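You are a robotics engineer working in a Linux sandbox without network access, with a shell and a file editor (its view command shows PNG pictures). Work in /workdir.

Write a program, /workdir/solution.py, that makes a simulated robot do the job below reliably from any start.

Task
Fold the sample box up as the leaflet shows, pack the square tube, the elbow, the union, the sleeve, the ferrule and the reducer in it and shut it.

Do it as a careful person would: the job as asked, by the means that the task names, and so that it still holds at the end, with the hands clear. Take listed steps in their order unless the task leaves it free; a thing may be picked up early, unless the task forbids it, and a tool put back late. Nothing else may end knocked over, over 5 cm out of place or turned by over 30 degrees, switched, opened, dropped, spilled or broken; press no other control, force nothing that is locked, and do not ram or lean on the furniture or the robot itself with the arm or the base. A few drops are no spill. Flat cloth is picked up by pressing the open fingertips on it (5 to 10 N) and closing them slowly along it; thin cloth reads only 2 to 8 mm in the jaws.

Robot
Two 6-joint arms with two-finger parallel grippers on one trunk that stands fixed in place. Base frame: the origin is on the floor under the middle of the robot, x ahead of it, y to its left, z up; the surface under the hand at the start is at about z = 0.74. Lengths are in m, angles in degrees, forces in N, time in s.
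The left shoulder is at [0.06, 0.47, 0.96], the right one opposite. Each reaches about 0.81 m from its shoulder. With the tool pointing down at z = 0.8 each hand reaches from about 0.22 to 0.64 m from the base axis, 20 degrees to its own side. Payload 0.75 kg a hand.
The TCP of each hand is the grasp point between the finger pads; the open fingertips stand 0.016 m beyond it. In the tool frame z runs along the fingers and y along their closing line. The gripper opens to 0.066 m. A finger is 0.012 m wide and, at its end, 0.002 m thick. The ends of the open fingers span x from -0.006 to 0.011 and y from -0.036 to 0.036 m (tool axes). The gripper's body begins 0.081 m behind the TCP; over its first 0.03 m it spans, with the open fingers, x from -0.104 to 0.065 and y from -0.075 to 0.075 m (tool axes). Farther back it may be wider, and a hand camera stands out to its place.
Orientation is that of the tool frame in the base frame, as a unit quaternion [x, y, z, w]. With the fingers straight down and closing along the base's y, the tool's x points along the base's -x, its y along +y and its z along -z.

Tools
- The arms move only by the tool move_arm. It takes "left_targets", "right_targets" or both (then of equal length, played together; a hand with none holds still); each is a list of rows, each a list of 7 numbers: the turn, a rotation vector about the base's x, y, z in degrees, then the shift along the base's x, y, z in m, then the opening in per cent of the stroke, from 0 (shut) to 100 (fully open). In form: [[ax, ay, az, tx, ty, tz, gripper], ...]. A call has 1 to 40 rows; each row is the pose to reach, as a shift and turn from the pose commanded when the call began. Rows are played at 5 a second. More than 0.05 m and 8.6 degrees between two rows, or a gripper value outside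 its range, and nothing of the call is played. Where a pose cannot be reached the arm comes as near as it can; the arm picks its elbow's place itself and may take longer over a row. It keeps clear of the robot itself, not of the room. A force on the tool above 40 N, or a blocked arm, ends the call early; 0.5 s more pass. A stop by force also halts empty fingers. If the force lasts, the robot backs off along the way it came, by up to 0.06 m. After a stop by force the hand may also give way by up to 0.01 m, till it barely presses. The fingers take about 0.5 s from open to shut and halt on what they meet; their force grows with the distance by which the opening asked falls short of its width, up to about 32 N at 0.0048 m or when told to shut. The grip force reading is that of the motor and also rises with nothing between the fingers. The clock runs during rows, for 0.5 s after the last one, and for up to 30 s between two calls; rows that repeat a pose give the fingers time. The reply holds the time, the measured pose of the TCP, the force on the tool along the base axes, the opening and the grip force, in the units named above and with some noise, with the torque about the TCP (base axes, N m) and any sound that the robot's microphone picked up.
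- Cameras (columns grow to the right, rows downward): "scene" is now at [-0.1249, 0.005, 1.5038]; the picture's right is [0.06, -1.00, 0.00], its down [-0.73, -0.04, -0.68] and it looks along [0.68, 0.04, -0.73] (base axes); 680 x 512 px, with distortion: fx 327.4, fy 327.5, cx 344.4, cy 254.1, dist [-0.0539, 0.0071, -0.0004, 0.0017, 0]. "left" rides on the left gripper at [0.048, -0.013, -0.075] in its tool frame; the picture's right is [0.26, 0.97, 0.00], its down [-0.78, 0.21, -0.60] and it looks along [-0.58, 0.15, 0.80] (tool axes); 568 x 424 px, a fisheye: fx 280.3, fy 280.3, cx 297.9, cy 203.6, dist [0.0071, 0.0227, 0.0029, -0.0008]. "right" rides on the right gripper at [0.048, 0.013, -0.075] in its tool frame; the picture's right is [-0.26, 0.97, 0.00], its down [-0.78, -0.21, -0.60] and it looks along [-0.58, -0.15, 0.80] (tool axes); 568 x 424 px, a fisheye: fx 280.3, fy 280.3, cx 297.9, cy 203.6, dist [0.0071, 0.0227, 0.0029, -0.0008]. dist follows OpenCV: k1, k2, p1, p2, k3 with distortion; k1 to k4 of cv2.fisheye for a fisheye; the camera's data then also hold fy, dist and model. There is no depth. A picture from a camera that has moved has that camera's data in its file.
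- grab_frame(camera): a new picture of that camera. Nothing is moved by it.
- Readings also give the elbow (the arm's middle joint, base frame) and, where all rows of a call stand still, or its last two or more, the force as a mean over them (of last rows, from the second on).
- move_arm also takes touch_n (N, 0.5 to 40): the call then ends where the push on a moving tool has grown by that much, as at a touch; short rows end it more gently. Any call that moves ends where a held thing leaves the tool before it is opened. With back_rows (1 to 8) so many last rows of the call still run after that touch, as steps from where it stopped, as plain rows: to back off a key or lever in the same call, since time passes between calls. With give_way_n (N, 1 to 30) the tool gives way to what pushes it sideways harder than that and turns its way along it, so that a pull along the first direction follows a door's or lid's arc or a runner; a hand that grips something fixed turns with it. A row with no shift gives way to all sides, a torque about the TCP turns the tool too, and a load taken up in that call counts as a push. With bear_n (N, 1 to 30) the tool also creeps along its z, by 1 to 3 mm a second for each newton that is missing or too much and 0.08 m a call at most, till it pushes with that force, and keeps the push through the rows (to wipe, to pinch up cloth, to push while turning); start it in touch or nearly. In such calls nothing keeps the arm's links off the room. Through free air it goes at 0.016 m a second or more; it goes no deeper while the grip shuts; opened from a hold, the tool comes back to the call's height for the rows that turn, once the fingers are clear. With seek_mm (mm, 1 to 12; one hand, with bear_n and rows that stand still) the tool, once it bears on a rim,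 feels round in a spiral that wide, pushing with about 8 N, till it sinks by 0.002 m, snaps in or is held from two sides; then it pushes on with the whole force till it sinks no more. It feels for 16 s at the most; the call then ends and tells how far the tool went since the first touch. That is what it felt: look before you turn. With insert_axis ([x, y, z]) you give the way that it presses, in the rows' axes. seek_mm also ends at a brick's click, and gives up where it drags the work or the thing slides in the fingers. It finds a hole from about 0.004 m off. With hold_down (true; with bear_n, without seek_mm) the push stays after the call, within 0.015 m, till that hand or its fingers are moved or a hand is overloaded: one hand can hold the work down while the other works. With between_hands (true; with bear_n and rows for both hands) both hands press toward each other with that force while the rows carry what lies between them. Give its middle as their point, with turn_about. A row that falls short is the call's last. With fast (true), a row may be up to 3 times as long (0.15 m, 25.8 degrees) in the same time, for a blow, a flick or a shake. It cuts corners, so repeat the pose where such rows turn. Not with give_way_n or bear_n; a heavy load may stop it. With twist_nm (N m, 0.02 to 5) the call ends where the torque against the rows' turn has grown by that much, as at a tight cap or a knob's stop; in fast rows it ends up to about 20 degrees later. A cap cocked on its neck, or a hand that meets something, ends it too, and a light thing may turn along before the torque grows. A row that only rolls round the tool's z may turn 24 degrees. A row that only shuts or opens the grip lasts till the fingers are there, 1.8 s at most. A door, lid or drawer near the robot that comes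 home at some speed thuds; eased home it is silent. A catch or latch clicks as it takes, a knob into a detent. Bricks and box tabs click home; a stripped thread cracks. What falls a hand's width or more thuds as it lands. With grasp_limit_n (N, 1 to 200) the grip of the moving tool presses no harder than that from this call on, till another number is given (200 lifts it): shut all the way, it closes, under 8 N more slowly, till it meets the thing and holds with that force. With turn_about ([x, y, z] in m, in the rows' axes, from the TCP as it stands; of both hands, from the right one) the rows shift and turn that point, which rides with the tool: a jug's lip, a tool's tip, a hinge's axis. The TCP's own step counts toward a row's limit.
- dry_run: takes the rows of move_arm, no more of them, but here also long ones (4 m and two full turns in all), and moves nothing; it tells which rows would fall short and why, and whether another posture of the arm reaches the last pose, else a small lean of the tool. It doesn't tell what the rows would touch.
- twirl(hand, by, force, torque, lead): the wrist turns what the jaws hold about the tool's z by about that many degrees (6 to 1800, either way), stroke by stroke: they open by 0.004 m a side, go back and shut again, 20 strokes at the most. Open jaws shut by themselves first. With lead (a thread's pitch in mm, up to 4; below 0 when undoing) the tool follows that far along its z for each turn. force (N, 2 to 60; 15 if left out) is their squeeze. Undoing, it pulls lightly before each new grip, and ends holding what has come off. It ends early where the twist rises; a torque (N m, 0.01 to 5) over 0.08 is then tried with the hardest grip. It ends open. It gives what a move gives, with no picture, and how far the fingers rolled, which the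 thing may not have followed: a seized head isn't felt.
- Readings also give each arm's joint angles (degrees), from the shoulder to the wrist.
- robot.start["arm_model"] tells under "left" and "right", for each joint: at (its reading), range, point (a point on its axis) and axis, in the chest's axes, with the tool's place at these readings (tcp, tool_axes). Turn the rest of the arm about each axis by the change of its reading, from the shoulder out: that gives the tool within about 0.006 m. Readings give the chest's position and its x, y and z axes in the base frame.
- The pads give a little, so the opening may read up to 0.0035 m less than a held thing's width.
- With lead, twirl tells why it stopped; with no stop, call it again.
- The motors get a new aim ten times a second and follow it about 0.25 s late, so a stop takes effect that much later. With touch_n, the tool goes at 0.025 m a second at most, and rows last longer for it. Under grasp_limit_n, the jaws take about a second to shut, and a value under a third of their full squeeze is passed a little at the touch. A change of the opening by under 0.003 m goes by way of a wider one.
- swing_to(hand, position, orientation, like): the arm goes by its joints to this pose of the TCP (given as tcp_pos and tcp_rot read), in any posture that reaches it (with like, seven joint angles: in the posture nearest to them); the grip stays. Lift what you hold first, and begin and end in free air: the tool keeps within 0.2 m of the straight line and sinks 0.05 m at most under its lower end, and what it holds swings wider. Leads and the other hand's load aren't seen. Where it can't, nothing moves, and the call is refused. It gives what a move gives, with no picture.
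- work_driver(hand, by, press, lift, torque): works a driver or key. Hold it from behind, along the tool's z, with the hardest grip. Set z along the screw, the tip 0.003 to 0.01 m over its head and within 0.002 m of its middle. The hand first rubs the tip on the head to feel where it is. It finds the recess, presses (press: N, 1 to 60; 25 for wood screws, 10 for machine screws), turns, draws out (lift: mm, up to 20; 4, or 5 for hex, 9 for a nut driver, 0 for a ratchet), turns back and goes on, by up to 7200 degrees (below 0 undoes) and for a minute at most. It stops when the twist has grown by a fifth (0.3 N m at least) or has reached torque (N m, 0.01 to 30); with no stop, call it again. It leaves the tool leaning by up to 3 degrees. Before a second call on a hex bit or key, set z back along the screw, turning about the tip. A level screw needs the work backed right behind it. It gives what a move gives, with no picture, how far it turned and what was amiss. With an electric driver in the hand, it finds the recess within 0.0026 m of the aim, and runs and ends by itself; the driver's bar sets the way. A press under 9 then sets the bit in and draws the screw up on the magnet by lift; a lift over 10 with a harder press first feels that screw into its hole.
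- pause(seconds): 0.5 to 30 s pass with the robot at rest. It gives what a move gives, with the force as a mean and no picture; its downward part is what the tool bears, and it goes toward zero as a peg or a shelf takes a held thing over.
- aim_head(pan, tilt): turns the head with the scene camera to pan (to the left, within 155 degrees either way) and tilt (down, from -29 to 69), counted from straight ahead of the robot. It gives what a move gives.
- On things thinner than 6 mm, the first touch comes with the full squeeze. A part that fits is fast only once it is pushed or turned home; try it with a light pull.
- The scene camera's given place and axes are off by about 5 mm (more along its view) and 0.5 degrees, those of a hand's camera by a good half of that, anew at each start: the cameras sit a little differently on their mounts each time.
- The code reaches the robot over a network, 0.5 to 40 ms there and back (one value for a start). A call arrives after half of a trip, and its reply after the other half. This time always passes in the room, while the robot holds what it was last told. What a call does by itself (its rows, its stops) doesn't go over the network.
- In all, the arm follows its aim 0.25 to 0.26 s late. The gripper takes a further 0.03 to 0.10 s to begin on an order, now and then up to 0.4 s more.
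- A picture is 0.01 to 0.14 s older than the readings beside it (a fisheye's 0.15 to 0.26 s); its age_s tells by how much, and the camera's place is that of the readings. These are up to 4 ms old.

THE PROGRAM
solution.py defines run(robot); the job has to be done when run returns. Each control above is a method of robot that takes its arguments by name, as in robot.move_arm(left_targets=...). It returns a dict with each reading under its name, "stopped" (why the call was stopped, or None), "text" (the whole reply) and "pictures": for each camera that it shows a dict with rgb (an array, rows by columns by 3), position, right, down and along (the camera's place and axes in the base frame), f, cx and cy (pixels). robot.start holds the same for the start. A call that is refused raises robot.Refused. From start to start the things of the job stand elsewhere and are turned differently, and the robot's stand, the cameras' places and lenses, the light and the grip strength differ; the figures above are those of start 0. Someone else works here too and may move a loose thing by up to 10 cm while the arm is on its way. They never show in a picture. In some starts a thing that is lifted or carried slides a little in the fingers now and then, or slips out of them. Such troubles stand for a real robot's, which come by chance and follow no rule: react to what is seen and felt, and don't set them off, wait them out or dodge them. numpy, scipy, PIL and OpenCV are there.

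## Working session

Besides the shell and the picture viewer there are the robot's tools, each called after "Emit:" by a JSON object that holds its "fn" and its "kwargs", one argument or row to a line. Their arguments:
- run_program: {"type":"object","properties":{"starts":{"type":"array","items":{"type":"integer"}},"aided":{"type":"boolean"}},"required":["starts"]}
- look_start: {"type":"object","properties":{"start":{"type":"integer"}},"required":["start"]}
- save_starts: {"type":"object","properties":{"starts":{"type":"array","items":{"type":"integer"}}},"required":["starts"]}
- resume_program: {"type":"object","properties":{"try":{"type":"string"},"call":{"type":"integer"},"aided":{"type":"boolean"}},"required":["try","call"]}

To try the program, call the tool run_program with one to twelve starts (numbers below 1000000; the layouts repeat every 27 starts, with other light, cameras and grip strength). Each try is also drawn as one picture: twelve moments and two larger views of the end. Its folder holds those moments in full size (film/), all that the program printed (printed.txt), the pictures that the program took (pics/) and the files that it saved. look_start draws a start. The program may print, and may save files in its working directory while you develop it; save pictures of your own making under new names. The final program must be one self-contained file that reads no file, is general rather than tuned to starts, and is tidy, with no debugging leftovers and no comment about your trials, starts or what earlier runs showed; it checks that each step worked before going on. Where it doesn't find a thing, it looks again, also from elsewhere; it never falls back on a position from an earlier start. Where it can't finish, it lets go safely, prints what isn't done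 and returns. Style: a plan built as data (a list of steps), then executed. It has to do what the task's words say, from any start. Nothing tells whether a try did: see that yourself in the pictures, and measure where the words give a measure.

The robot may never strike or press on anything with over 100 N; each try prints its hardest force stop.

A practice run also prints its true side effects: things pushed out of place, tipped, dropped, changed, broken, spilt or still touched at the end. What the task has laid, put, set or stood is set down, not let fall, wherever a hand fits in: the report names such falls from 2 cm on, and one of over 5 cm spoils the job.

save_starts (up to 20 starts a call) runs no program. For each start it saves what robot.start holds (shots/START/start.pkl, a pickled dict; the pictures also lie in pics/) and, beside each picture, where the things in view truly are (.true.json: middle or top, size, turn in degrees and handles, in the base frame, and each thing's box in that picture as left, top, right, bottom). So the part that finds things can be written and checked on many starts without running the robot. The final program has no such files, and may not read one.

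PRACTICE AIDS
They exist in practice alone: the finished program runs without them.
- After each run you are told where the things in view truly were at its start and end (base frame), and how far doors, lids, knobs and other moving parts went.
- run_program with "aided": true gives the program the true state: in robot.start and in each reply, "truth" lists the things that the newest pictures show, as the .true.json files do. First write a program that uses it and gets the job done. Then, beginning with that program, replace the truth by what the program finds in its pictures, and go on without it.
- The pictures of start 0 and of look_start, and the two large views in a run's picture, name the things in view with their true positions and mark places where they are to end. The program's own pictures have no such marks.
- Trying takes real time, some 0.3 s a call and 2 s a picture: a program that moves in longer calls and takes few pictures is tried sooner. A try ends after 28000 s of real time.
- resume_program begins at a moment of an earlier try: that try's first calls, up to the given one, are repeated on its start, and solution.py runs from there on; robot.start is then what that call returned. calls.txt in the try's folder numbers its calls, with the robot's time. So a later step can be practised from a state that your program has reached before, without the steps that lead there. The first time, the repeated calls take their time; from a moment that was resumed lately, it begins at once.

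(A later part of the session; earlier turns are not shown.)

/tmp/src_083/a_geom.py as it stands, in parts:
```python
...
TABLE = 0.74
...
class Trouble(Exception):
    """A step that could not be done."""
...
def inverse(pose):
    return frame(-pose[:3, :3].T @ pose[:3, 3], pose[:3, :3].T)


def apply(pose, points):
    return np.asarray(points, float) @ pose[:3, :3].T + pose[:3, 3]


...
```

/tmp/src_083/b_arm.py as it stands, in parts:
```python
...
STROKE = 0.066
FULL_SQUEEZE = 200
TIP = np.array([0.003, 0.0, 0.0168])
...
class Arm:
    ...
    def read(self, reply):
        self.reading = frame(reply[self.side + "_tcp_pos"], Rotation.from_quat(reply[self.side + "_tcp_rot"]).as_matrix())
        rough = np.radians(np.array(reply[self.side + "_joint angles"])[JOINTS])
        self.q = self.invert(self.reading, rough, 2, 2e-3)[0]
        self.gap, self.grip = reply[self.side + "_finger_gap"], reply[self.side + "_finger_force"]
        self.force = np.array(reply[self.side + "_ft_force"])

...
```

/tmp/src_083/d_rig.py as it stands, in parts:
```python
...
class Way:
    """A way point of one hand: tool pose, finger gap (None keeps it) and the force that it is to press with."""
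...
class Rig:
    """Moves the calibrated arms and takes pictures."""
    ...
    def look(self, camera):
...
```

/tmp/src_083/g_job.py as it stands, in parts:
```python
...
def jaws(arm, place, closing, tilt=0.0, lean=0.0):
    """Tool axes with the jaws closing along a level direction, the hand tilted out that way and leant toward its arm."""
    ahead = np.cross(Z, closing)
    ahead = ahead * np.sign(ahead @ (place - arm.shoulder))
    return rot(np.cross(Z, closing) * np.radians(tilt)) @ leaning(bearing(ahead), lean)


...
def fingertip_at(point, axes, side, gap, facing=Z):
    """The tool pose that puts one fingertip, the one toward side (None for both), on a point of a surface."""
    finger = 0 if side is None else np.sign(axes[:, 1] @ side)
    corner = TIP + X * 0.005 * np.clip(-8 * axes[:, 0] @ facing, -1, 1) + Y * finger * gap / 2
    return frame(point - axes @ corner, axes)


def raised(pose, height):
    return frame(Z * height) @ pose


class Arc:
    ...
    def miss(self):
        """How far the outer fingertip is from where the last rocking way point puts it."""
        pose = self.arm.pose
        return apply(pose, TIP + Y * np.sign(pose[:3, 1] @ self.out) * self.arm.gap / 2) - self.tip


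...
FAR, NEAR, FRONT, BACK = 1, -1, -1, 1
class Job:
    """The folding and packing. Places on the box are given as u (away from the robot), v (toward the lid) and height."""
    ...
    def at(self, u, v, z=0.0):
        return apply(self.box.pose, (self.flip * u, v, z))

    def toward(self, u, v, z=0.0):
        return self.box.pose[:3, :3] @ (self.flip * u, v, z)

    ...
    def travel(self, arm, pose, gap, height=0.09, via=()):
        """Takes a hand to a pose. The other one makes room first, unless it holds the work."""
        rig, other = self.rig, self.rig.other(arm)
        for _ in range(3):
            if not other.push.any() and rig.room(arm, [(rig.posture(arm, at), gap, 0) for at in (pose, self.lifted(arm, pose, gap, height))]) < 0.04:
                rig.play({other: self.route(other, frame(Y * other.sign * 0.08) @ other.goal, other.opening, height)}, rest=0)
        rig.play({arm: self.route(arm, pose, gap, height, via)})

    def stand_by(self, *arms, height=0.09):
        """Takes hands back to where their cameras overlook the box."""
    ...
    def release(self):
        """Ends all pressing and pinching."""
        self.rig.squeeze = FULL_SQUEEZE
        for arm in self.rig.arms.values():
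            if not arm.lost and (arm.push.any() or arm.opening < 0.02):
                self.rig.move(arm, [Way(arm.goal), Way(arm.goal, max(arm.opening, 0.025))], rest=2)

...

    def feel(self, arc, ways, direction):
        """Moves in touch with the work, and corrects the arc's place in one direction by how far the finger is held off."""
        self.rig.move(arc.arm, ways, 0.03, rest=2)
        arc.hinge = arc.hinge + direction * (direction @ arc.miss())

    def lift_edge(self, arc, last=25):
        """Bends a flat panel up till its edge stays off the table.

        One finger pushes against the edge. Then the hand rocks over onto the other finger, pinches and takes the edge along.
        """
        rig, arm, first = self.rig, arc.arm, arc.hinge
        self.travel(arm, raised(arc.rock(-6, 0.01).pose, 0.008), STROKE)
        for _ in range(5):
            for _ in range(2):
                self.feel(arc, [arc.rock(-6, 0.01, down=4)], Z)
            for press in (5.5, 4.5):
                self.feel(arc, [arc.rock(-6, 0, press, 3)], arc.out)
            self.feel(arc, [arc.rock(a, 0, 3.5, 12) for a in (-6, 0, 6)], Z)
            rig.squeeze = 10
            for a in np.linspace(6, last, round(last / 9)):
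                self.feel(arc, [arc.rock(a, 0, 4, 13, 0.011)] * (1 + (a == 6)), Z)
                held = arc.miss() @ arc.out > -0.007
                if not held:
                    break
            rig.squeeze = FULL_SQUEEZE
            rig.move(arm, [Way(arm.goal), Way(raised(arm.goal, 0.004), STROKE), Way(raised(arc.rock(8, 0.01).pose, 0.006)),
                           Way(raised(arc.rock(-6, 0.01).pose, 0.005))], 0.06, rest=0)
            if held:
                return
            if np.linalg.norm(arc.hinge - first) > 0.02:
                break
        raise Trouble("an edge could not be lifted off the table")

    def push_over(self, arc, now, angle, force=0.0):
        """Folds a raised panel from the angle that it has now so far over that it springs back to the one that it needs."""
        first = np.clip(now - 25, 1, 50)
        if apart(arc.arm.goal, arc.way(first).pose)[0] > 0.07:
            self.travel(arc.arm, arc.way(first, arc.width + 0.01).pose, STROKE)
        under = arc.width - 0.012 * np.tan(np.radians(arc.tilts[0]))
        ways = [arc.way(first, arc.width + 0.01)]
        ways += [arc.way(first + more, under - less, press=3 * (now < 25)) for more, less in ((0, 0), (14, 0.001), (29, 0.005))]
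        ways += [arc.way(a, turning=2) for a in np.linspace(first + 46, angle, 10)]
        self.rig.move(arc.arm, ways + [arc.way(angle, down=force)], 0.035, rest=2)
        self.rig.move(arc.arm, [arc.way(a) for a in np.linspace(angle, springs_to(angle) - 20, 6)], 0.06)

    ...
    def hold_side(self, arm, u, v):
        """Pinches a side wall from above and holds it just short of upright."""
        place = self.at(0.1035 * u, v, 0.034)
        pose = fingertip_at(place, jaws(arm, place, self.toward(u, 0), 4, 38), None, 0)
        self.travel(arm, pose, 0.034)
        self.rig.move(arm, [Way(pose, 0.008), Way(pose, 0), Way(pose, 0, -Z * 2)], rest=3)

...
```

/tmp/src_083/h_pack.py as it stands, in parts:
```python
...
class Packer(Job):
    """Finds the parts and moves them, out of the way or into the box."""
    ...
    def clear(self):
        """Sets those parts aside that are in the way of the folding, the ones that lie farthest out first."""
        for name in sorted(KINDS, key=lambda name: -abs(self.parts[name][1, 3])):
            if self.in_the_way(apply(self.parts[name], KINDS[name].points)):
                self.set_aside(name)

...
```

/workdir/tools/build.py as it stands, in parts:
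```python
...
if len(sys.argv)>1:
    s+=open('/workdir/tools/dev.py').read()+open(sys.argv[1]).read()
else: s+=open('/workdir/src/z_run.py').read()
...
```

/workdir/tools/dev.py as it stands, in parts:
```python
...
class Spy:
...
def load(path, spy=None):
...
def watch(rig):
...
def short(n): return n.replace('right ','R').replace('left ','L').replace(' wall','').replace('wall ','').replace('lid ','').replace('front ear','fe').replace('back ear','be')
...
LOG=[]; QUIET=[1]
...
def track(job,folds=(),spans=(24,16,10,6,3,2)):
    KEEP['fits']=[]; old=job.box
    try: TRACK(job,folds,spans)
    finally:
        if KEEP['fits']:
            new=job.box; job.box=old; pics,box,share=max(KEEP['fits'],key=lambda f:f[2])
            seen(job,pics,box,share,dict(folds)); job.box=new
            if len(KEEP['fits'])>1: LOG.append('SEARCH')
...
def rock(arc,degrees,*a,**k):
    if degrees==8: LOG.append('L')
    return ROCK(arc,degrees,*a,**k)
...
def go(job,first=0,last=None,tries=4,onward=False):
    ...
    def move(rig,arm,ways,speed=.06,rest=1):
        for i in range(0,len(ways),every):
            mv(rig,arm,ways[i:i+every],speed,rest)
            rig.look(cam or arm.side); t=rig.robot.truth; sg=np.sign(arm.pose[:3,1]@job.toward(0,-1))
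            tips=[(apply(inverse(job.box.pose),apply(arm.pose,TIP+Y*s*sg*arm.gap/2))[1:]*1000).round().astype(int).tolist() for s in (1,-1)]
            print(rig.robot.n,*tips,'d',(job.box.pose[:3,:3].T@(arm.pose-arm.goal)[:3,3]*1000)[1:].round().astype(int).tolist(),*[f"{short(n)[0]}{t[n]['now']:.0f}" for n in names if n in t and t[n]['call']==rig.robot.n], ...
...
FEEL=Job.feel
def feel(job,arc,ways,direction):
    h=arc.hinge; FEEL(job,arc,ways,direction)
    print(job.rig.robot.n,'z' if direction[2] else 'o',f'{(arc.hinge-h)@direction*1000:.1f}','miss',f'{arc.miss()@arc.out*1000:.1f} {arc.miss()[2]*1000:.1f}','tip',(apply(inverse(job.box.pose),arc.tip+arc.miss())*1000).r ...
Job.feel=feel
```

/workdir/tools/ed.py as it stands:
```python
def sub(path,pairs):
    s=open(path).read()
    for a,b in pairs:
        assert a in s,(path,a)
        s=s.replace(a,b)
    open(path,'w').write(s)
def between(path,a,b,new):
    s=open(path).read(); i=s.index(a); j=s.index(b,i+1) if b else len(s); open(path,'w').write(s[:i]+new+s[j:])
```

```bash
cd /workdir; cat > /tmp/e.py <<'E'
exec(open('/workdir/tools/ed.py').read())
between('src/g_job.py',"    def feel(self","    def push_over",'''    def feel(self, arc, ways, direction):
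        """Moves in touch with the work, and corrects the arc's place in one direction by how far the finger is held off."""
        self.rig.move(arc.arm, ways, 0.03, rest=2)
        change = direction @ arc.miss()
        arc.hinge = arc.hinge + direction * change
        return change

    def meet_edge(self, arc, down):
        """Draws a finger over the table toward a flat panel, and tells whether its edge stops it."""
        for _ in range(2):
            self.feel(arc, [arc.rock(-6, 0.01, down=down + 1)], Z)
        self.feel(arc, [arc.rock(-6, 0, down + 2.5, down)], arc.out)
        return any(self.feel(arc, [arc.rock(-6, 0, down + 1.5, down)], arc.out) > -0.0035 for _ in range(2))

    def pry_edge(self, arc, last):
        """Rocks the hand over onto its other finger, pinches, and tells whether the edge comes along up to an angle."""
        self.feel(arc, [arc.rock(a, 0, 3.5, 12) for a in (-6, 0, 6)], Z)
        self.rig.squeeze = 10
        for a in np.linspace(6, last, round(last / 9)):
            self.feel(arc, [arc.rock(a, 0, 4, 13, 0.011)] * (1 + (a == 6)), Z)
            if arc.miss() @ arc.out < -0.007:
                return False
        return True

    def lift_edge(self, arc):
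        """Bends a flat panel up till its edge stays off the table. A finger that rides over the edge bears down harder next."""
        rig, arm, first, down = self.rig, arc.arm, arc.hinge, 3
        self.travel(arm, raised(arc.rock(-6, 0.01).pose, 0.008), STROKE)
        for _ in range(6):
            before, met = arc.hinge, self.meet_edge(arc, down)
            held = met and self.pry_edge(arc, 25)
            if not met:
                arc.hinge, down = before + 0.003 * arc.out, min(down + 2, 8)
            rig.squeeze = FULL_SQUEEZE
            rig.move(arm, [Way(arm.goal), Way(raised(arm.goal, 0.004), STROKE), Way(raised(arc.rock(8, 0.01).pose, 0.006)),
                           Way(raised(arc.rock(-6, 0.01).pose, 0.005))], 0.06, rest=0)
            if held:
                return
            if np.linalg.norm(arc.hinge - first) > 0.02:
                break
        raise Trouble("an edge could not be lifted off the table")

''')
sub('tools/dev.py',[("h=arc.hinge; FEEL(job,arc,ways,direction)","h=arc.hinge; c=FEEL(job,arc,ways,direction)"),
("file=open('feel.txt','a'))\n","file=open('feel.txt','a')); return c\n")])
E
python3 /tmp/e.py
cat >> tools/dev.py <<'E'
MEET=Job.meet_edge
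def meet(job,arc,down):
    m=MEET(job,arc,down)
    if not m: LOG.append('over')
    return m
Job.meet_edge=meet
def trace_moves(job,names,cams=('scene',),cond=lambda:True):
    play=Rig.play
    def p(rig,tracks,*a,**k):
        try: play(rig,tracks,*a,**k)
        finally:
            spy=rig.robot
            for c in cams: rig.look(c if c in('scene','left','right') else getattr(job,c).side)
            t=spy.truth; b=t['sample box']; inv=inverse(job.box.pose); s=f"{spy.n} {sys._getframe(2).f_code.co_name[:6]} z{(b['centre'][2]-TABLE)*1000:.0f} t{b['tilt']} "
            s+=' '.join(f"{short(n)} {t[n]['now']:.0f}(z{(t[n]['centre'][2]-TABLE)*1000:.0f})" for n in names if n in t and t[n]['call']>spy.n-len(cams))
            for arm in tracks:
                s+=f" |{'F' if arm is job.front else 'R'} {(apply(inv,apply(arm.pose,TIP))*1000).round().astype(int).tolist()} d{(inv[:3,:3]@(arm.pose-arm.goal)[:3,3]*1000).round().astype(int).tolist()} g{arm.gap*1000:.0f}/{arm.opening*1000:.0f} F{arm.force.round().astype(int).tolist()}"
            print(s,file=open('moves.txt','a'))
    Rig.play=p
    return lambda: setattr(Rig,'play',play)
E
cat > exp/w.py <<'E'
def run(robot):
    spy=Spy(robot); job=Packer(spy); watch(job.rig)
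    if not go(job,0,9,tries=4): return
    trace_moves(job,('front wall','wall top','inner wall'),('scene','rear'))
    go(job,9,12,tries=1)
E
python3 tools/build.py exp/w.py
```

```text
(no output)
```

Emit:
{"fn": "run_program", "kwargs": {
  "starts": [6,9,0],
  "aided": true
}}

```text
start 6: the program ran to its end; ended at 521 s after 356 calls; force stops 0; side effects: none; picture: runs/086_start6/film.png
truly, at the start (base frame, m): sample box middle [0.393, 0.18, 0.741], turned -177.0 degrees; square tube middle [0.331, 0.595, 0.75], turned -160.0 degrees; sample box inside top [0.393, 0.179, 0.742], turned -177.0 degrees; elbow middle [0.509, 0.374, 0.752], turned -118.0 degrees; union middle [0.658, 0.446, 0.755], turned -131.0 degrees; sleeve middle [0.337, -0.199, 0.75], turned 36.0 degrees; ferrule middle [0.582, -0.318, 0.751], turned -67.0 degrees; reducer middle [0.51, -0.222, 0.755], turned -10.0 degrees; sample box front wall middle [0.388, 0.282, 0.741], turned to -0.0 degrees (shut 90.0, open 0.0); sample box wall top middle [0.386, 0.311, 0.741], turned to -0.0 degrees (shut 90.0, open 0.0); sample box inner wall middle [0.384, 0.34, 0.741], turned to -0.0 degrees (shut 90.0, open 0.0); sample box lid flap middle [0.408, -0.113, 0.741], turned to -0.0 degrees (shut 90.0, open 0.0); sample box right lid wing middle [0.285, -0.029, 0.741], turned to 0.0 degrees (shut 90.0, open 0.0); sample box lid middle [0.403, -0.019, 0.741], turned to 0.0 degrees (shut 90.0, open 0.0); sample box left front ear middle [0.515, 0.288, 0.741], turned to -0.0 degrees (shut 90.0, open 0.0); sample box right front ear middle [0.26, 0.275, 0.741], turned to -0.0 degrees (shut 90.0, open 0.0)
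truly, at the end (base frame, m): sample box middle [0.387, 0.011, 0.741], turned -178.0 degrees; square tube middle [0.331, 0.595, 0.75], turned -160.0 degrees; sample box inside top [0.387, 0.009, 0.742], turned -178.0 degrees; elbow middle [0.524, 0.4, 0.752], turned -107.0 degrees; union middle [0.658, 0.446, 0.755], turned -131.0 degrees; sleeve middle [0.327, -0.39, 0.75], turned 20.0 degrees; ferrule middle [0.584, -0.386, 0.751], turned -82.0 degrees; reducer middle [0.466, -0.388, 0.755], turned -41.0 degrees; sample box wall top middle [0.384, 0.083, 0.795], turned to 88.9 degrees (shut 90.0, open 0.0); sample box lid middle [0.393, -0.189, 0.741], turned to -0.0 degrees (shut 90.0, open 0.0); sample box right front ear middle [0.312, 0.081, 0.768], turned to 89.6 degrees (shut 90.0, open 0.0); sample box front wall middle [0.384, 0.085, 0.768], turned to 89.5 degrees (shut 90.0, open 0.0); sample box inner wall middle [0.385, 0.08, 0.769], turned to 90.3 degrees (shut 90.0, open 0.0); sample box right lid wing middle [0.275, -0.196, 0.741], turned to 0.2 degrees (shut 90.0, open 0.0); sample box right back ear middle [0.316, -0.064, 0.768], turned to 90.1 degrees (shut 90.0, open 0.0); sample box back wall middle [0.39, -0.091, 0.741], turned to 0.0 degrees (shut 90.0, open 0.0)
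truly, parts that move: sample box front wall turns from 90 (shut) to 0 (open) degrees: -0 at the start, -0.1 to 91.8 on the way, 89.5 at the end; sample box wall top turns from 90 (shut) to 0 (open) degrees: -0 at the start, -0.1 to 158.1 on the way, 88.9 at the end; sample box inner wall turns from 90 (shut) to 0 (open) degrees: -0 at the start, -0.3 to 119 on the way, 90.3 at the end; sample box lid flap turns from 90 (shut) to 0 (open) degrees: -0 at the start, -0 to 0.4 on the way, 0.3 at the end; sample box right lid wing turns from 90 (shut) to 0 (open) degrees: 0 at the start, 0 to 0.2 on the way, 0.2 at the end; sample box lid turns from 90 (shut) to 0 (open) degrees: 0 at the start, -0.1 to 0.2 on the way, -0 at the end; sample box left front ear turns from 90 (shut) to 0 (open) degrees: -0 at the start, -42 to 171.3 on the way, 89.6 at the end; sample box right front ear turns from 90 (shut) to 0 (open) degrees: -0 at the start, -56.9 to 172 on the way, 89.6 at the end
DONE t 375.4
DONE t 520.4

start 9: the program ran to its end; ended at 521 s after 365 calls; force stops 0; side effects: none; picture: runs/086_start9/film.png
truly, at the start (base frame, m): sample box middle [0.415, 0.087, 0.741], turned 151.0 degrees; square tube middle [0.484, 0.297, 0.751], turned -168.0 degrees; sample box inside top [0.414, 0.086, 0.742], turned 151.0 degrees; elbow middle [0.502, 0.389, 0.752], turned -116.0 degrees; union middle [0.291, 0.39, 0.755], turned 6.0 degrees; sleeve middle [0.43, -0.368, 0.75], turned -90.0 degrees; ferrule middle [0.687, -0.41, 0.751], turned -78.0 degrees; reducer middle [0.362, -0.328, 0.755], turned -70.0 degrees; sample box right side middle [0.303, 0.15, 0.741], turned to 0.0 degrees (shut 90.0, open 0.0); sample box lid middle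 [0.317, -0.087, 0.741], turned to 0.0 degrees (shut 90.0, open 0.0); sample box right front ear middle [0.353, 0.238, 0.741], turned to -0.0 degrees (shut 90.0, open 0.0); sample box right back ear middle [0.254, 0.062, 0.741], turned to 0.0 degrees (shut 90.0, open 0.0); sample box lid flap middle [0.271, -0.169, 0.741], turned to 0.0 degrees (shut 90.0, open 0.0); sample box right lid wing middle [0.212, -0.032, 0.741], turned to 0.0 degrees (shut 90.0, open 0.0); sample box front wall middle [0.465, 0.176, 0.741], turned to -0.0 degrees (shut 90.0, open 0.0); sample box back wall middle [0.365, -0.002, 0.741], turned to -0.0 degrees (shut 90.0, open 0.0)
truly, at the end (base frame, m): sample box middle [0.394, 0.003, 0.741], turned -179.0 degrees; square tube middle [0.398, 0.347, 0.75], turned 148.0 degrees; sample box inside top [0.394, 0.002, 0.742], turned -179.0 degrees; elbow middle [0.502, 0.389, 0.752], turned -116.0 degrees; union middle [0.291, 0.39, 0.755], turned 6.0 degrees; sleeve middle [0.444, -0.394, 0.75], turned -105.0 degrees; ferrule middle [0.687, -0.41, 0.751], turned -78.0 degrees; reducer middle [0.347, -0.393, 0.755], turned -101.0 degrees; sample box wall top middle [0.392, 0.075, 0.795], turned to 88.2 degrees (shut 90.0, open 0.0); sample box right front ear middle [0.32, 0.074, 0.768], turned to 89.6 degrees (shut 90.0, open 0.0); sample box lid middle [0.398, -0.197, 0.741], turned to -0.0 degrees (shut 90.0, open 0.0); sample box front wall middle [0.392, 0.078, 0.768], turned to 89.5 degrees (shut 90.0, open 0.0); sample box inner wall middle [0.392, 0.072, 0.769], turned to 91.0 degrees (shut 90.0, open 0.0); sample box right lid wing middle [0.28, -0.203, 0.741], turned to 0.2 degrees (shut 90.0, open 0.0); sample box right back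 ear middle [0.323, -0.071, 0.768], turned to 90.4 degrees (shut 90.0, open 0.0); sample box back wall middle [0.396, -0.099, 0.741], turned to 0.0 degrees (shut 90.0, open 0.0)
truly, parts that move: sample box right side turns from 90 (shut) to 0 (open) degrees: 0 at the start, 0 to 160 on the way, 83.8 at the end; sample box lid turns from 90 (shut) to 0 (open) degrees: 0 at the start, -0.2 to 0.2 on the way, -0 at the end; sample box right front ear turns from 90 (shut) to 0 (open) degrees: -0 at the start, -57.6 to 172 on the way, 89.6 at the end; sample box right back ear turns from 90 (shut) to 0 (open) degrees: 0 at the start, -63.5 to 172 on the way, 90.4 at the end; sample box lid flap turns from 90 (shut) to 0 (open) degrees: 0 at the start, 0 to 0.3 on the way, 0.3 at the end; sample box right lid wing turns from 90 (shut) to 0 (open) degrees: 0 at the start, 0 to 0.2 on the way, 0.2 at the end; sample box front wall turns from 90 (shut) to 0 (open) degrees: -0 at the start, -0.1 to 90.8 on the way, 89.5 at the end; sample box back wall turns from 90 (shut) to 0 (open) degrees: -0 at the start, -0.2 to 1.2 on the way, 0 at the end
DONE t 373.9
DONE t 520.8

start 0: the program ran to its end; ended at 553 s after 380 calls; force stops 0; side effects: none; picture: runs/086_start0/film.png
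truly, at the start (base frame, m): sample box middle [0.427, -0.007, 0.741], turned 45.0 degrees; square tube middle [0.364, 0.471, 0.75], turned 99.0 degrees; sample box inside top [0.426, -0.006, 0.742], turned 45.0 degrees; elbow middle [0.533, 0.265, 0.752], turned -130.0 degrees; union middle [0.372, 0.302, 0.755], turned 70.0 degrees; sleeve middle [0.295, -0.196, 0.75], turned 131.0 degrees; ferrule middle [0.484, -0.36, 0.751], turned -45.0 degrees; reducer middle [0.404, -0.33, 0.755], turned 157.0 degrees; sample box right back ear middle [0.446, 0.155, 0.741], turned to 0.0 degrees (shut 90.0, open 0.0); sample box right lid wing middle [0.367, 0.221, 0.741], turned to 0.0 degrees (shut 90.0, open 0.0); sample box back wall middle [0.355, 0.065, 0.741], turned to -0.0 degrees (shut 90.0, open 0.0); sample box lid middle [0.286, 0.134, 0.741], turned to -0.0 degrees (shut 90.0, open 0.0); sample box right side middle [0.518, 0.083, 0.741], turned to -0.0 degrees (shut 90.0, open 0.0); sample box left side middle [0.336, -0.098, 0.741], turned to 0.0 degrees (shut 90.0, open 0.0); sample box lid flap middle [0.219, 0.201, 0.741], turned to 0.0 degrees (shut 90.0, open 0.0); sample box left front ear middle [0.408, -0.169, 0.741], turned to -0.0 degrees (shut 90.0, open 0.0)
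truly, at the end (base frame, m): sample box middle [0.383, -0.009, 0.741], turned -2.0 degrees; square tube middle [0.364, 0.471, 0.75], turned 99.0 degrees; sample box inside top [0.383, -0.008, 0.742], turned -2.0 degrees; elbow middle [0.593, 0.395, 0.752], turned -106.0 degrees; union middle [0.386, 0.373, 0.755], turned -178.0 degrees; sleeve middle [0.309, -0.428, 0.75], turned 86.0 degrees; ferrule middle [0.484, -0.36, 0.751], turned -45.0 degrees; reducer middle [0.37, -0.346, 0.755], turned 172.0 degrees; sample box wall top middle [0.381, -0.082, 0.795], turned to 88.8 degrees (shut 90.0, open 0.0); sample box lid middle [0.389, 0.191, 0.741], turned to -0.0 degrees (shut 90.0, open 0.0); sample box left front ear middle [0.309, -0.079, 0.768], turned to 89.6 degrees (shut 90.0, open 0.0); sample box front wall middle [0.381, -0.084, 0.768], turned to 89.5 degrees (shut 90.0, open 0.0); sample box inner wall middle [0.381, -0.079, 0.769], turned to 90.5 degrees (shut 90.0, open 0.0); sample box left lid wing middle [0.27, 0.198, 0.741], turned to 0.2 degrees (shut 90.0, open 0.0); sample box left back ear middle [0.313, 0.065, 0.768], turned to 89.9 degrees (shut 90.0, open 0.0); sample box back wall middle [0.386, 0.093, 0.741], turned to 0.0 degrees (shut 90.0, open 0.0)
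truly, parts that move: sample box right back ear turns from 90 (shut) to 0 (open) degrees: 0 at the start, -38.2 to 172 on the way, 90.7 at the end; sample box right lid wing turns from 90 (shut) to 0 (open) degrees: 0 at the start, 0 to 0.3 on the way, 0.2 at the end; sample box back wall turns from 90 (shut) to 0 (open) degrees: -0 at the start, -0.1 to 0.8 on the way, 0 at the end; sample box lid turns from 90 (shut) to 0 (open) degrees: -0 at the start, -0.1 to 0.1 on the way, -0 at the end; sample box right side turns from 90 (shut) to 0 (open) degrees: -0 at the start, -0 to 154.2 on the way, 89.1 at the end; sample box left side turns from 90 (shut) to 0 (open) degrees: 0 at the start, 0 to 160.1 on the way, 83.1 at the end; sample box lid flap turns from 90 (shut) to 0 (open) degrees: 0 at the start, 0 to 0.4 on the way, 0.3 at the end; sample box left front ear turns from 90 (shut) to 0 (open) degrees: -0 at the start, -57.7 to 170.4 on the way, 89.6 at the end
DONE t 405.2
DONE t 552.7
```

```bash
cd /workdir; for s in 6 9 0; do echo == $s; grep -n open_f runs/086_start$s/moves.txt | cut -c1-170; awk '/roll_f/{f=1} f' runs/086_start$s/moves.txt | cut -c1-150 | sed -n '6,22p'; done
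```

```text
== 6
3:197 open_f z1 t0 front 0(z1) top -0(z1) inner 0(z1) |F [62, -209, 28] d[-1, 1, 0] g66/66 F[-4, 6, 6]
4:200 open_f z13 t4 front 0(z14) top -0(z14) inner 0(z15) |R [105, 26, 56] d[2, 0, -1] g1/0 F[-1, 0, -7]
5:203 open_f z14 t5 front 0(z15) top -0(z16) inner 0(z16) |F [62, -164, 27] d[-1, 0, 0] g66/66 F[-2, 9, 5]
6:206 open_f z1 t0 front 8(z5) top 2(z10) inner 1(z15) |R [106, 27, 36] d[2, 1, -1] g1/0 F[-1, -2, 9]
7:209 open_f z1 t0 front 37(z18) top 5(z36) inner 4(z56) |F [62, -144, 66] d[-1, 1, 0] g66/66 F[0, 4, -8]
8:212 open_f z1 t0 front 15(z8) top 1(z15) inner 1(z24) |F [62, -208, 28] d[0, 2, 1] g66/66 F[2, -7, -8]
10:218 open_f z1 t0 front 14(z8) top 1(z15) inner 1(z24) |F [51, -162, 132] d[1, 0, -1] g66/66 F[-10, 8, -1] |R [51, 201, 130] d[1, -1, -3] g66/66 F[0, 1, -8]
299 roll_f z1 t0 front 90(z28) top 68(z56) inner -0(z67) |F [-50, -59, 59] d[0, 3, 2] g43/42 F[3, -1, 4]
302 steer z1 t0 front 92(z28) top 76(z55) inner 1(z61) |F [-49, -57, 51] d[1, 2, 0] g39/39 F[-11, 10, 5]
305 steer z1 t0 front 92(z28) top 74(z56) inner 7(z59) |F [-49, -58, 51] d[1, 1, 6] g39/38 F[-11, 11, 9]
308 steer z1 t0 front 91(z28) top 89(z55) inner 7(z52) |F [-50, -57, 45] d[0, 2, 6] g37/37 F[-12, 11, 12]
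311 steer z1 t0 front 91(z28) top 88(z55) inner 8(z52) |F [-51, -55, 46] d[-1, 5, 12] g35/34 F[-17, 17, 20]
314 steer z1 t0 front 91(z28) top 86(z55) inner 12(z51) |F [-51, -55, 46] d[-1, 7, 18] g34/30 F[-18, 16, 24]
317 steer z1 t0 front 91(z28) top 84(z55) inner 14(z51) |F [-52, -54, 46] d[-1, 9, 23] g34/24 F[-6, 3, 32]
320 steer z1 t0 front 91(z28) top 81(z55) inner 19(z51) |F [-52, -54, 47] d[-1, 12, 26] g33/17 F[-18, 14, 27]
323 steer z1 t0 front 91(z28) top 15(z57) inner 119(z41) |F [-53, -62, 44] d[-2, 8, 24] g17/9 F[-20, 16, 26]
326 seat_t z1 t0 front 89(z28) top 82(z55) inner 88(z30) |F [-50, -67, 13] d[0, -1, -1] g23/22 F[-12, 14, 2]
329 seat_t z1 t0 front 90(z28) top 73(z56) inner 107(z30) |F [-50, -69, 14] d[-1, -2, 0] g6/0 F[-15, 17, 3]
332 seat_t z1 t0 front 90(z28) top 62(z56) inner 116(z31) |F [-48, -68, 14] d[2, 4, 0] g8/0 F[16, -20, -9]
335 seat_t z1 t0 front 89(z28) top 75(z56) inner 100(z30) |F [-48, -69, 14] d[2, 3, 0] g14/13 F[-2, 2, 1]
338 seat_t z1 t0 front 89(z28) top 75(z56) inner 100(z30) |F [-48, -69, 14] d[2, 2, 0] g13/13 F[-12, 10, 3]
341 seat_t z1 t0 front 90(z28) top 75(z56) inner 105(z30) |F [-48, -69, 15] d[2, 2, 1] g6/0 F[-12, 10, 3]
344 seat_t z2 t1 front 90(z30) top 88(z57) inner 92(z30) |F [-48, -70, 16] d[2, 2, 2] g6/0 F[-14, 15, 3]
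347 seat_t z1 t0 front 90(z28) top 89(z55) inner 91(z29) |F [-49, -72, 13] d[1, 1, -1] g11/11 F[-6, 6, 2]
== 9
3:206 open_f z1 t0 front -0(z1) top -0(z1) inner 0(z1) |F [63, -208, 26] d[0, 2, -1] g66/66 F[-3, 6, 7]
4:209 open_f z15 t5 front 0(z16) top -0(z16) inner 0(z17) |R [102, 26, 57] d[-2, 0, 0] g1/0 F[-2, -1, -7]
5:212 open_f z16 t5 front 0(z17) top -0(z18) inner 0(z18) |F [62, -164, 28] d[-1, 0, 0] g66/66 F[-2, 9, 6]
6:215 open_f z1 t0 front 7(z5) top 2(z8) inner 1(z13) |R [105, 28, 35] d[1, 1, -2] g1/0 F[-1, -2, 7]
7:218 open_f z1 t0 front 36(z17) top 5(z35) inner 4(z55) |F [62, -143, 66] d[0, 2, 0] g66/66 F[0, 4, -7]
8:221 open_f z1 t0 front 14(z8) top 1(z15) inner 1(z23) |F [63, -208, 26] d[0, 2, -1] g66/66 F[3, -8, -10]
10:227 open_f z1 t0 front 14(z8) top 1(z15) inner 1(z23) |F [50, -161, 132] d[0, 1, -1] g66/66 F[-10, 7, 0] |R [47, 199, 133] d[-2, -3, 0] g66/66 F[-1, 0, -7]
308 roll_f z1 t0 front 90(z28) top 68(z56) inner -0(z67) |F [-49, -58, 58] d[1, 4, 1] g42/42 F[3, -2, 3]
311 steer z1 t0 front 87(z28) top 83(z55) inner 2(z59) |F [-48, -58, 50] d[2, 2, -1] g40/39 F[-10, 9, 3]
314 steer z1 t0 front 88(z28) top 95(z55) inner 2(z52) |F [-49, -57, 44] d[1, 2, -1] g39/38 F[-13, 9, 3]
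317 steer z1 t0 front 86(z28) top 94(z55) inner 7(z52) |F [-50, -57, 43] d[0, 2, 4] g39/37 F[-13, 10, 9]
320 steer z1 t0 front 87(z28) top 89(z55) inner 14(z51) |F [-50, -56, 44] d[0, 3, 10] g38/34 F[-18, 14, 13]
323 steer z1 t0 front 87(z28) top 73(z56) inner 35(z50) |F [-51, -56, 43] d[-1, 5, 14] g36/30 F[-22, 16, 22]
326 steer z1 t0 front 89(z28) top 54(z56) inner 59(z48) |F [-52, -56, 42] d[-1, 8, 18] g33/24 F[-5, 2, 26]
329 steer z1 t0 front 91(z28) top 30(z57) inner 92(z45) |F [-52, -57, 40] d[-2, 10, 19] g28/17 F[-19, 15, 22]
332 steer z1 t0 front 91(z28) top 24(z57) inner 102(z43) |F [-52, -58, 41] d[-1, 12, 21] g25/9 F[-12, 7, 22]
335 seat_t z1 t0 front 89(z28) top 85(z55) inner 71(z31) |F [-50, -62, 15] d[0, 1, 1] g30/30 F[-16, 17, 3]
338 seat_t z1 t0 front 90(z28) top 81(z55) inner 88(z30) |F [-51, -65, 15] d[-1, -2, 1] g15/0 F[-6, 9, 9]
341 seat_t z1 t0 front 90(z28) top 74(z56) inner 104(z30) |F [-50, -68, 15] d[0, 5, 1] g8/0 F[17, -19, -5]
344 seat_t z1 t0 front 90(z28) top 73(z56) inner 106(z30) |F [-51, -69, 14] d[-1, 2, 0] g14/13 F[-9, 8, 3]
347 seat_t z1 t0 front 90(z28) top 73(z56) inner 106(z30) |F [-51, -70, 13] d[-1, 1, -1] g13/13 F[-14, 13, 3]
350 seat_t z1 t0 front 90(z28) top 75(z56) inner 105(z30) |F [-51, -69, 13] d[-1, 2, -1] g6/0 F[-4, 5, 4]
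353 seat_t z2 t1 front 90(z31) top 88(z58) inner 92(z31) |F [-51, -70, 15] d[-1, 2, 1] g7/0 F[-16, 17, 1]
356 seat_t z1 t0 front 90(z28) top 88(z55) inner 91(z29) |F [-50, -71, 15] d[0, 1, 1] g11/12 F[-13, 14, 3]
== 0
3:221 open_f z1 t0 front 0(z1) top -0(z1) inner 0(z1) |F [-63, -208, 28] d[0, 2, 1] g66/66 F[-3, -6, 6]
4:224 open_f z14 t5 front 0(z14) top -0(z15) inner 0(z15) |R [-105, 25, 57] d[-2, -1, 0] g1/0 F[0, -1, -7]
5:227 open_f z14 t5 front 0(z15) top -0(z16) inner 0(z16) |F [-63, -164, 28] d[0, 1, 0] g66/66 F[-2, -7, 4]
6:230 open_f z1 t0 front 9(z6) top 2(z10) inner 2(z17) |R [-104, 27, 37] d[-1, 0, 0] g1/0 F[1, -1, 10]
7:233 open_f z1 t0 front 38(z18) top 4(z37) inner 3(z57) |F [-61, -144, 66] d[1, 0, 0] g66/66 F[0, -3, -8]
8:236 open_f z1 t0 front 15(z8) top 1(z16) inner 1(z25) |F [-63, -208, 28] d[0, 2, 1] g66/66 F[1, 7, -10]
10:242 open_f z1 t0 front 15(z8) top 1(z16) inner 1(z25) |F [-51, -161, 132] d[-1, 0, -1] g66/66 F[-6, -7, 0] |R [-49, 201, 134] d[1, -1, 1] g66/66 F[0, 0, -6]
323 roll_f z1 t0 front 92(z28) top 67(z56) inner -0(z67) |F [50, -58, 59] d[0, 3, 2] g42/42 F[2, 1, 5]
326 steer z1 t0 front 92(z28) top 76(z56) inner 1(z61) |F [49, -56, 51] d[-1, 3, 1] g40/39 F[-10, -9, 4]
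329 steer z1 t0 front 91(z28) top 79(z55) inner 4(z58) |F [49, -57, 49] d[-1, 2, 4] g40/38 F[-12, -10, 8]
332 steer z1 t0 front 90(z28) top 92(z55) inner 5(z52) |F [51, -58, 44] d[0, 1, 5] g37/37 F[-12, -11, 11]
335 steer z1 t0 front 90(z28) top 90(z55) inner 8(z51) |F [51, -57, 44] d[1, 3, 11] g36/34 F[-15, -14, 18]
338 steer z1 t0 front 90(z28) top 87(z55) inner 13(z51) |F [52, -56, 45] d[2, 5, 16] g36/30 F[-17, -16, 22]
341 steer z1 t0 front 90(z28) top 85(z55) inner 15(z51) |F [52, -56, 45] d[2, 8, 21] g35/24 F[-10, -8, 31]
344 steer z1 t0 front 91(z28) top 29(z57) inner 95(z44) |F [53, -60, 43] d[3, 7, 21] g23/17 F[-19, -19, 28]
347 steer z1 t0 front 91(z28) top 23(z57) inner 108(z42) |F [53, -62, 43] d[3, 8, 23] g20/9 F[-16, -16, 25]
350 seat_t z1 t0 front 89(z28) top 86(z55) inner 75(z31) |F [50, -65, 15] d[0, 1, 1] g25/25 F[-13, -15, 3]
353 seat_t z1 t0 front 90(z28) top 72(z56) inner 108(z30) |F [51, -69, 16] d[1, -3, 2] g6/0 F[-8, -11, 6]
356 seat_t z1 t0 front 90(z28) top 69(z56) inner 109(z30) |F [49, -69, 15] d[-1, 3, 1] g8/0 F[15, 18, -6]
359 seat_t z1 t0 front 89(z28) top 79(z55) inner 93(z30) |F [49, -68, 16] d[-1, 3, 2] g13/13 F[-9, -8, 4]
362 seat_t z1 t0 front 89(z28) top 79(z55) inner 93(z30) |F [49, -69, 16] d[-1, 3, 2] g13/13 F[-10, -9, 4]
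365 seat_t z1 t0 front 90(z28) top 73(z56) inner 106(z30) |F [49, -70, 16] d[-1, 1, 2] g6/0 F[-10, -9, 5]
368 seat_t z2 t1 front 90(z30) top 88(z56) inner 92(z30) |F [49, -71, 17] d[-1, 2, 3] g6/0 F[-14, -16, 4]
371 seat_t z1 t0 front 90(z28) top 89(z55) inner 91(z29) |F [50, -72, 14] d[0, 0, 0] g12/11 F[-12, -14, 2]
```

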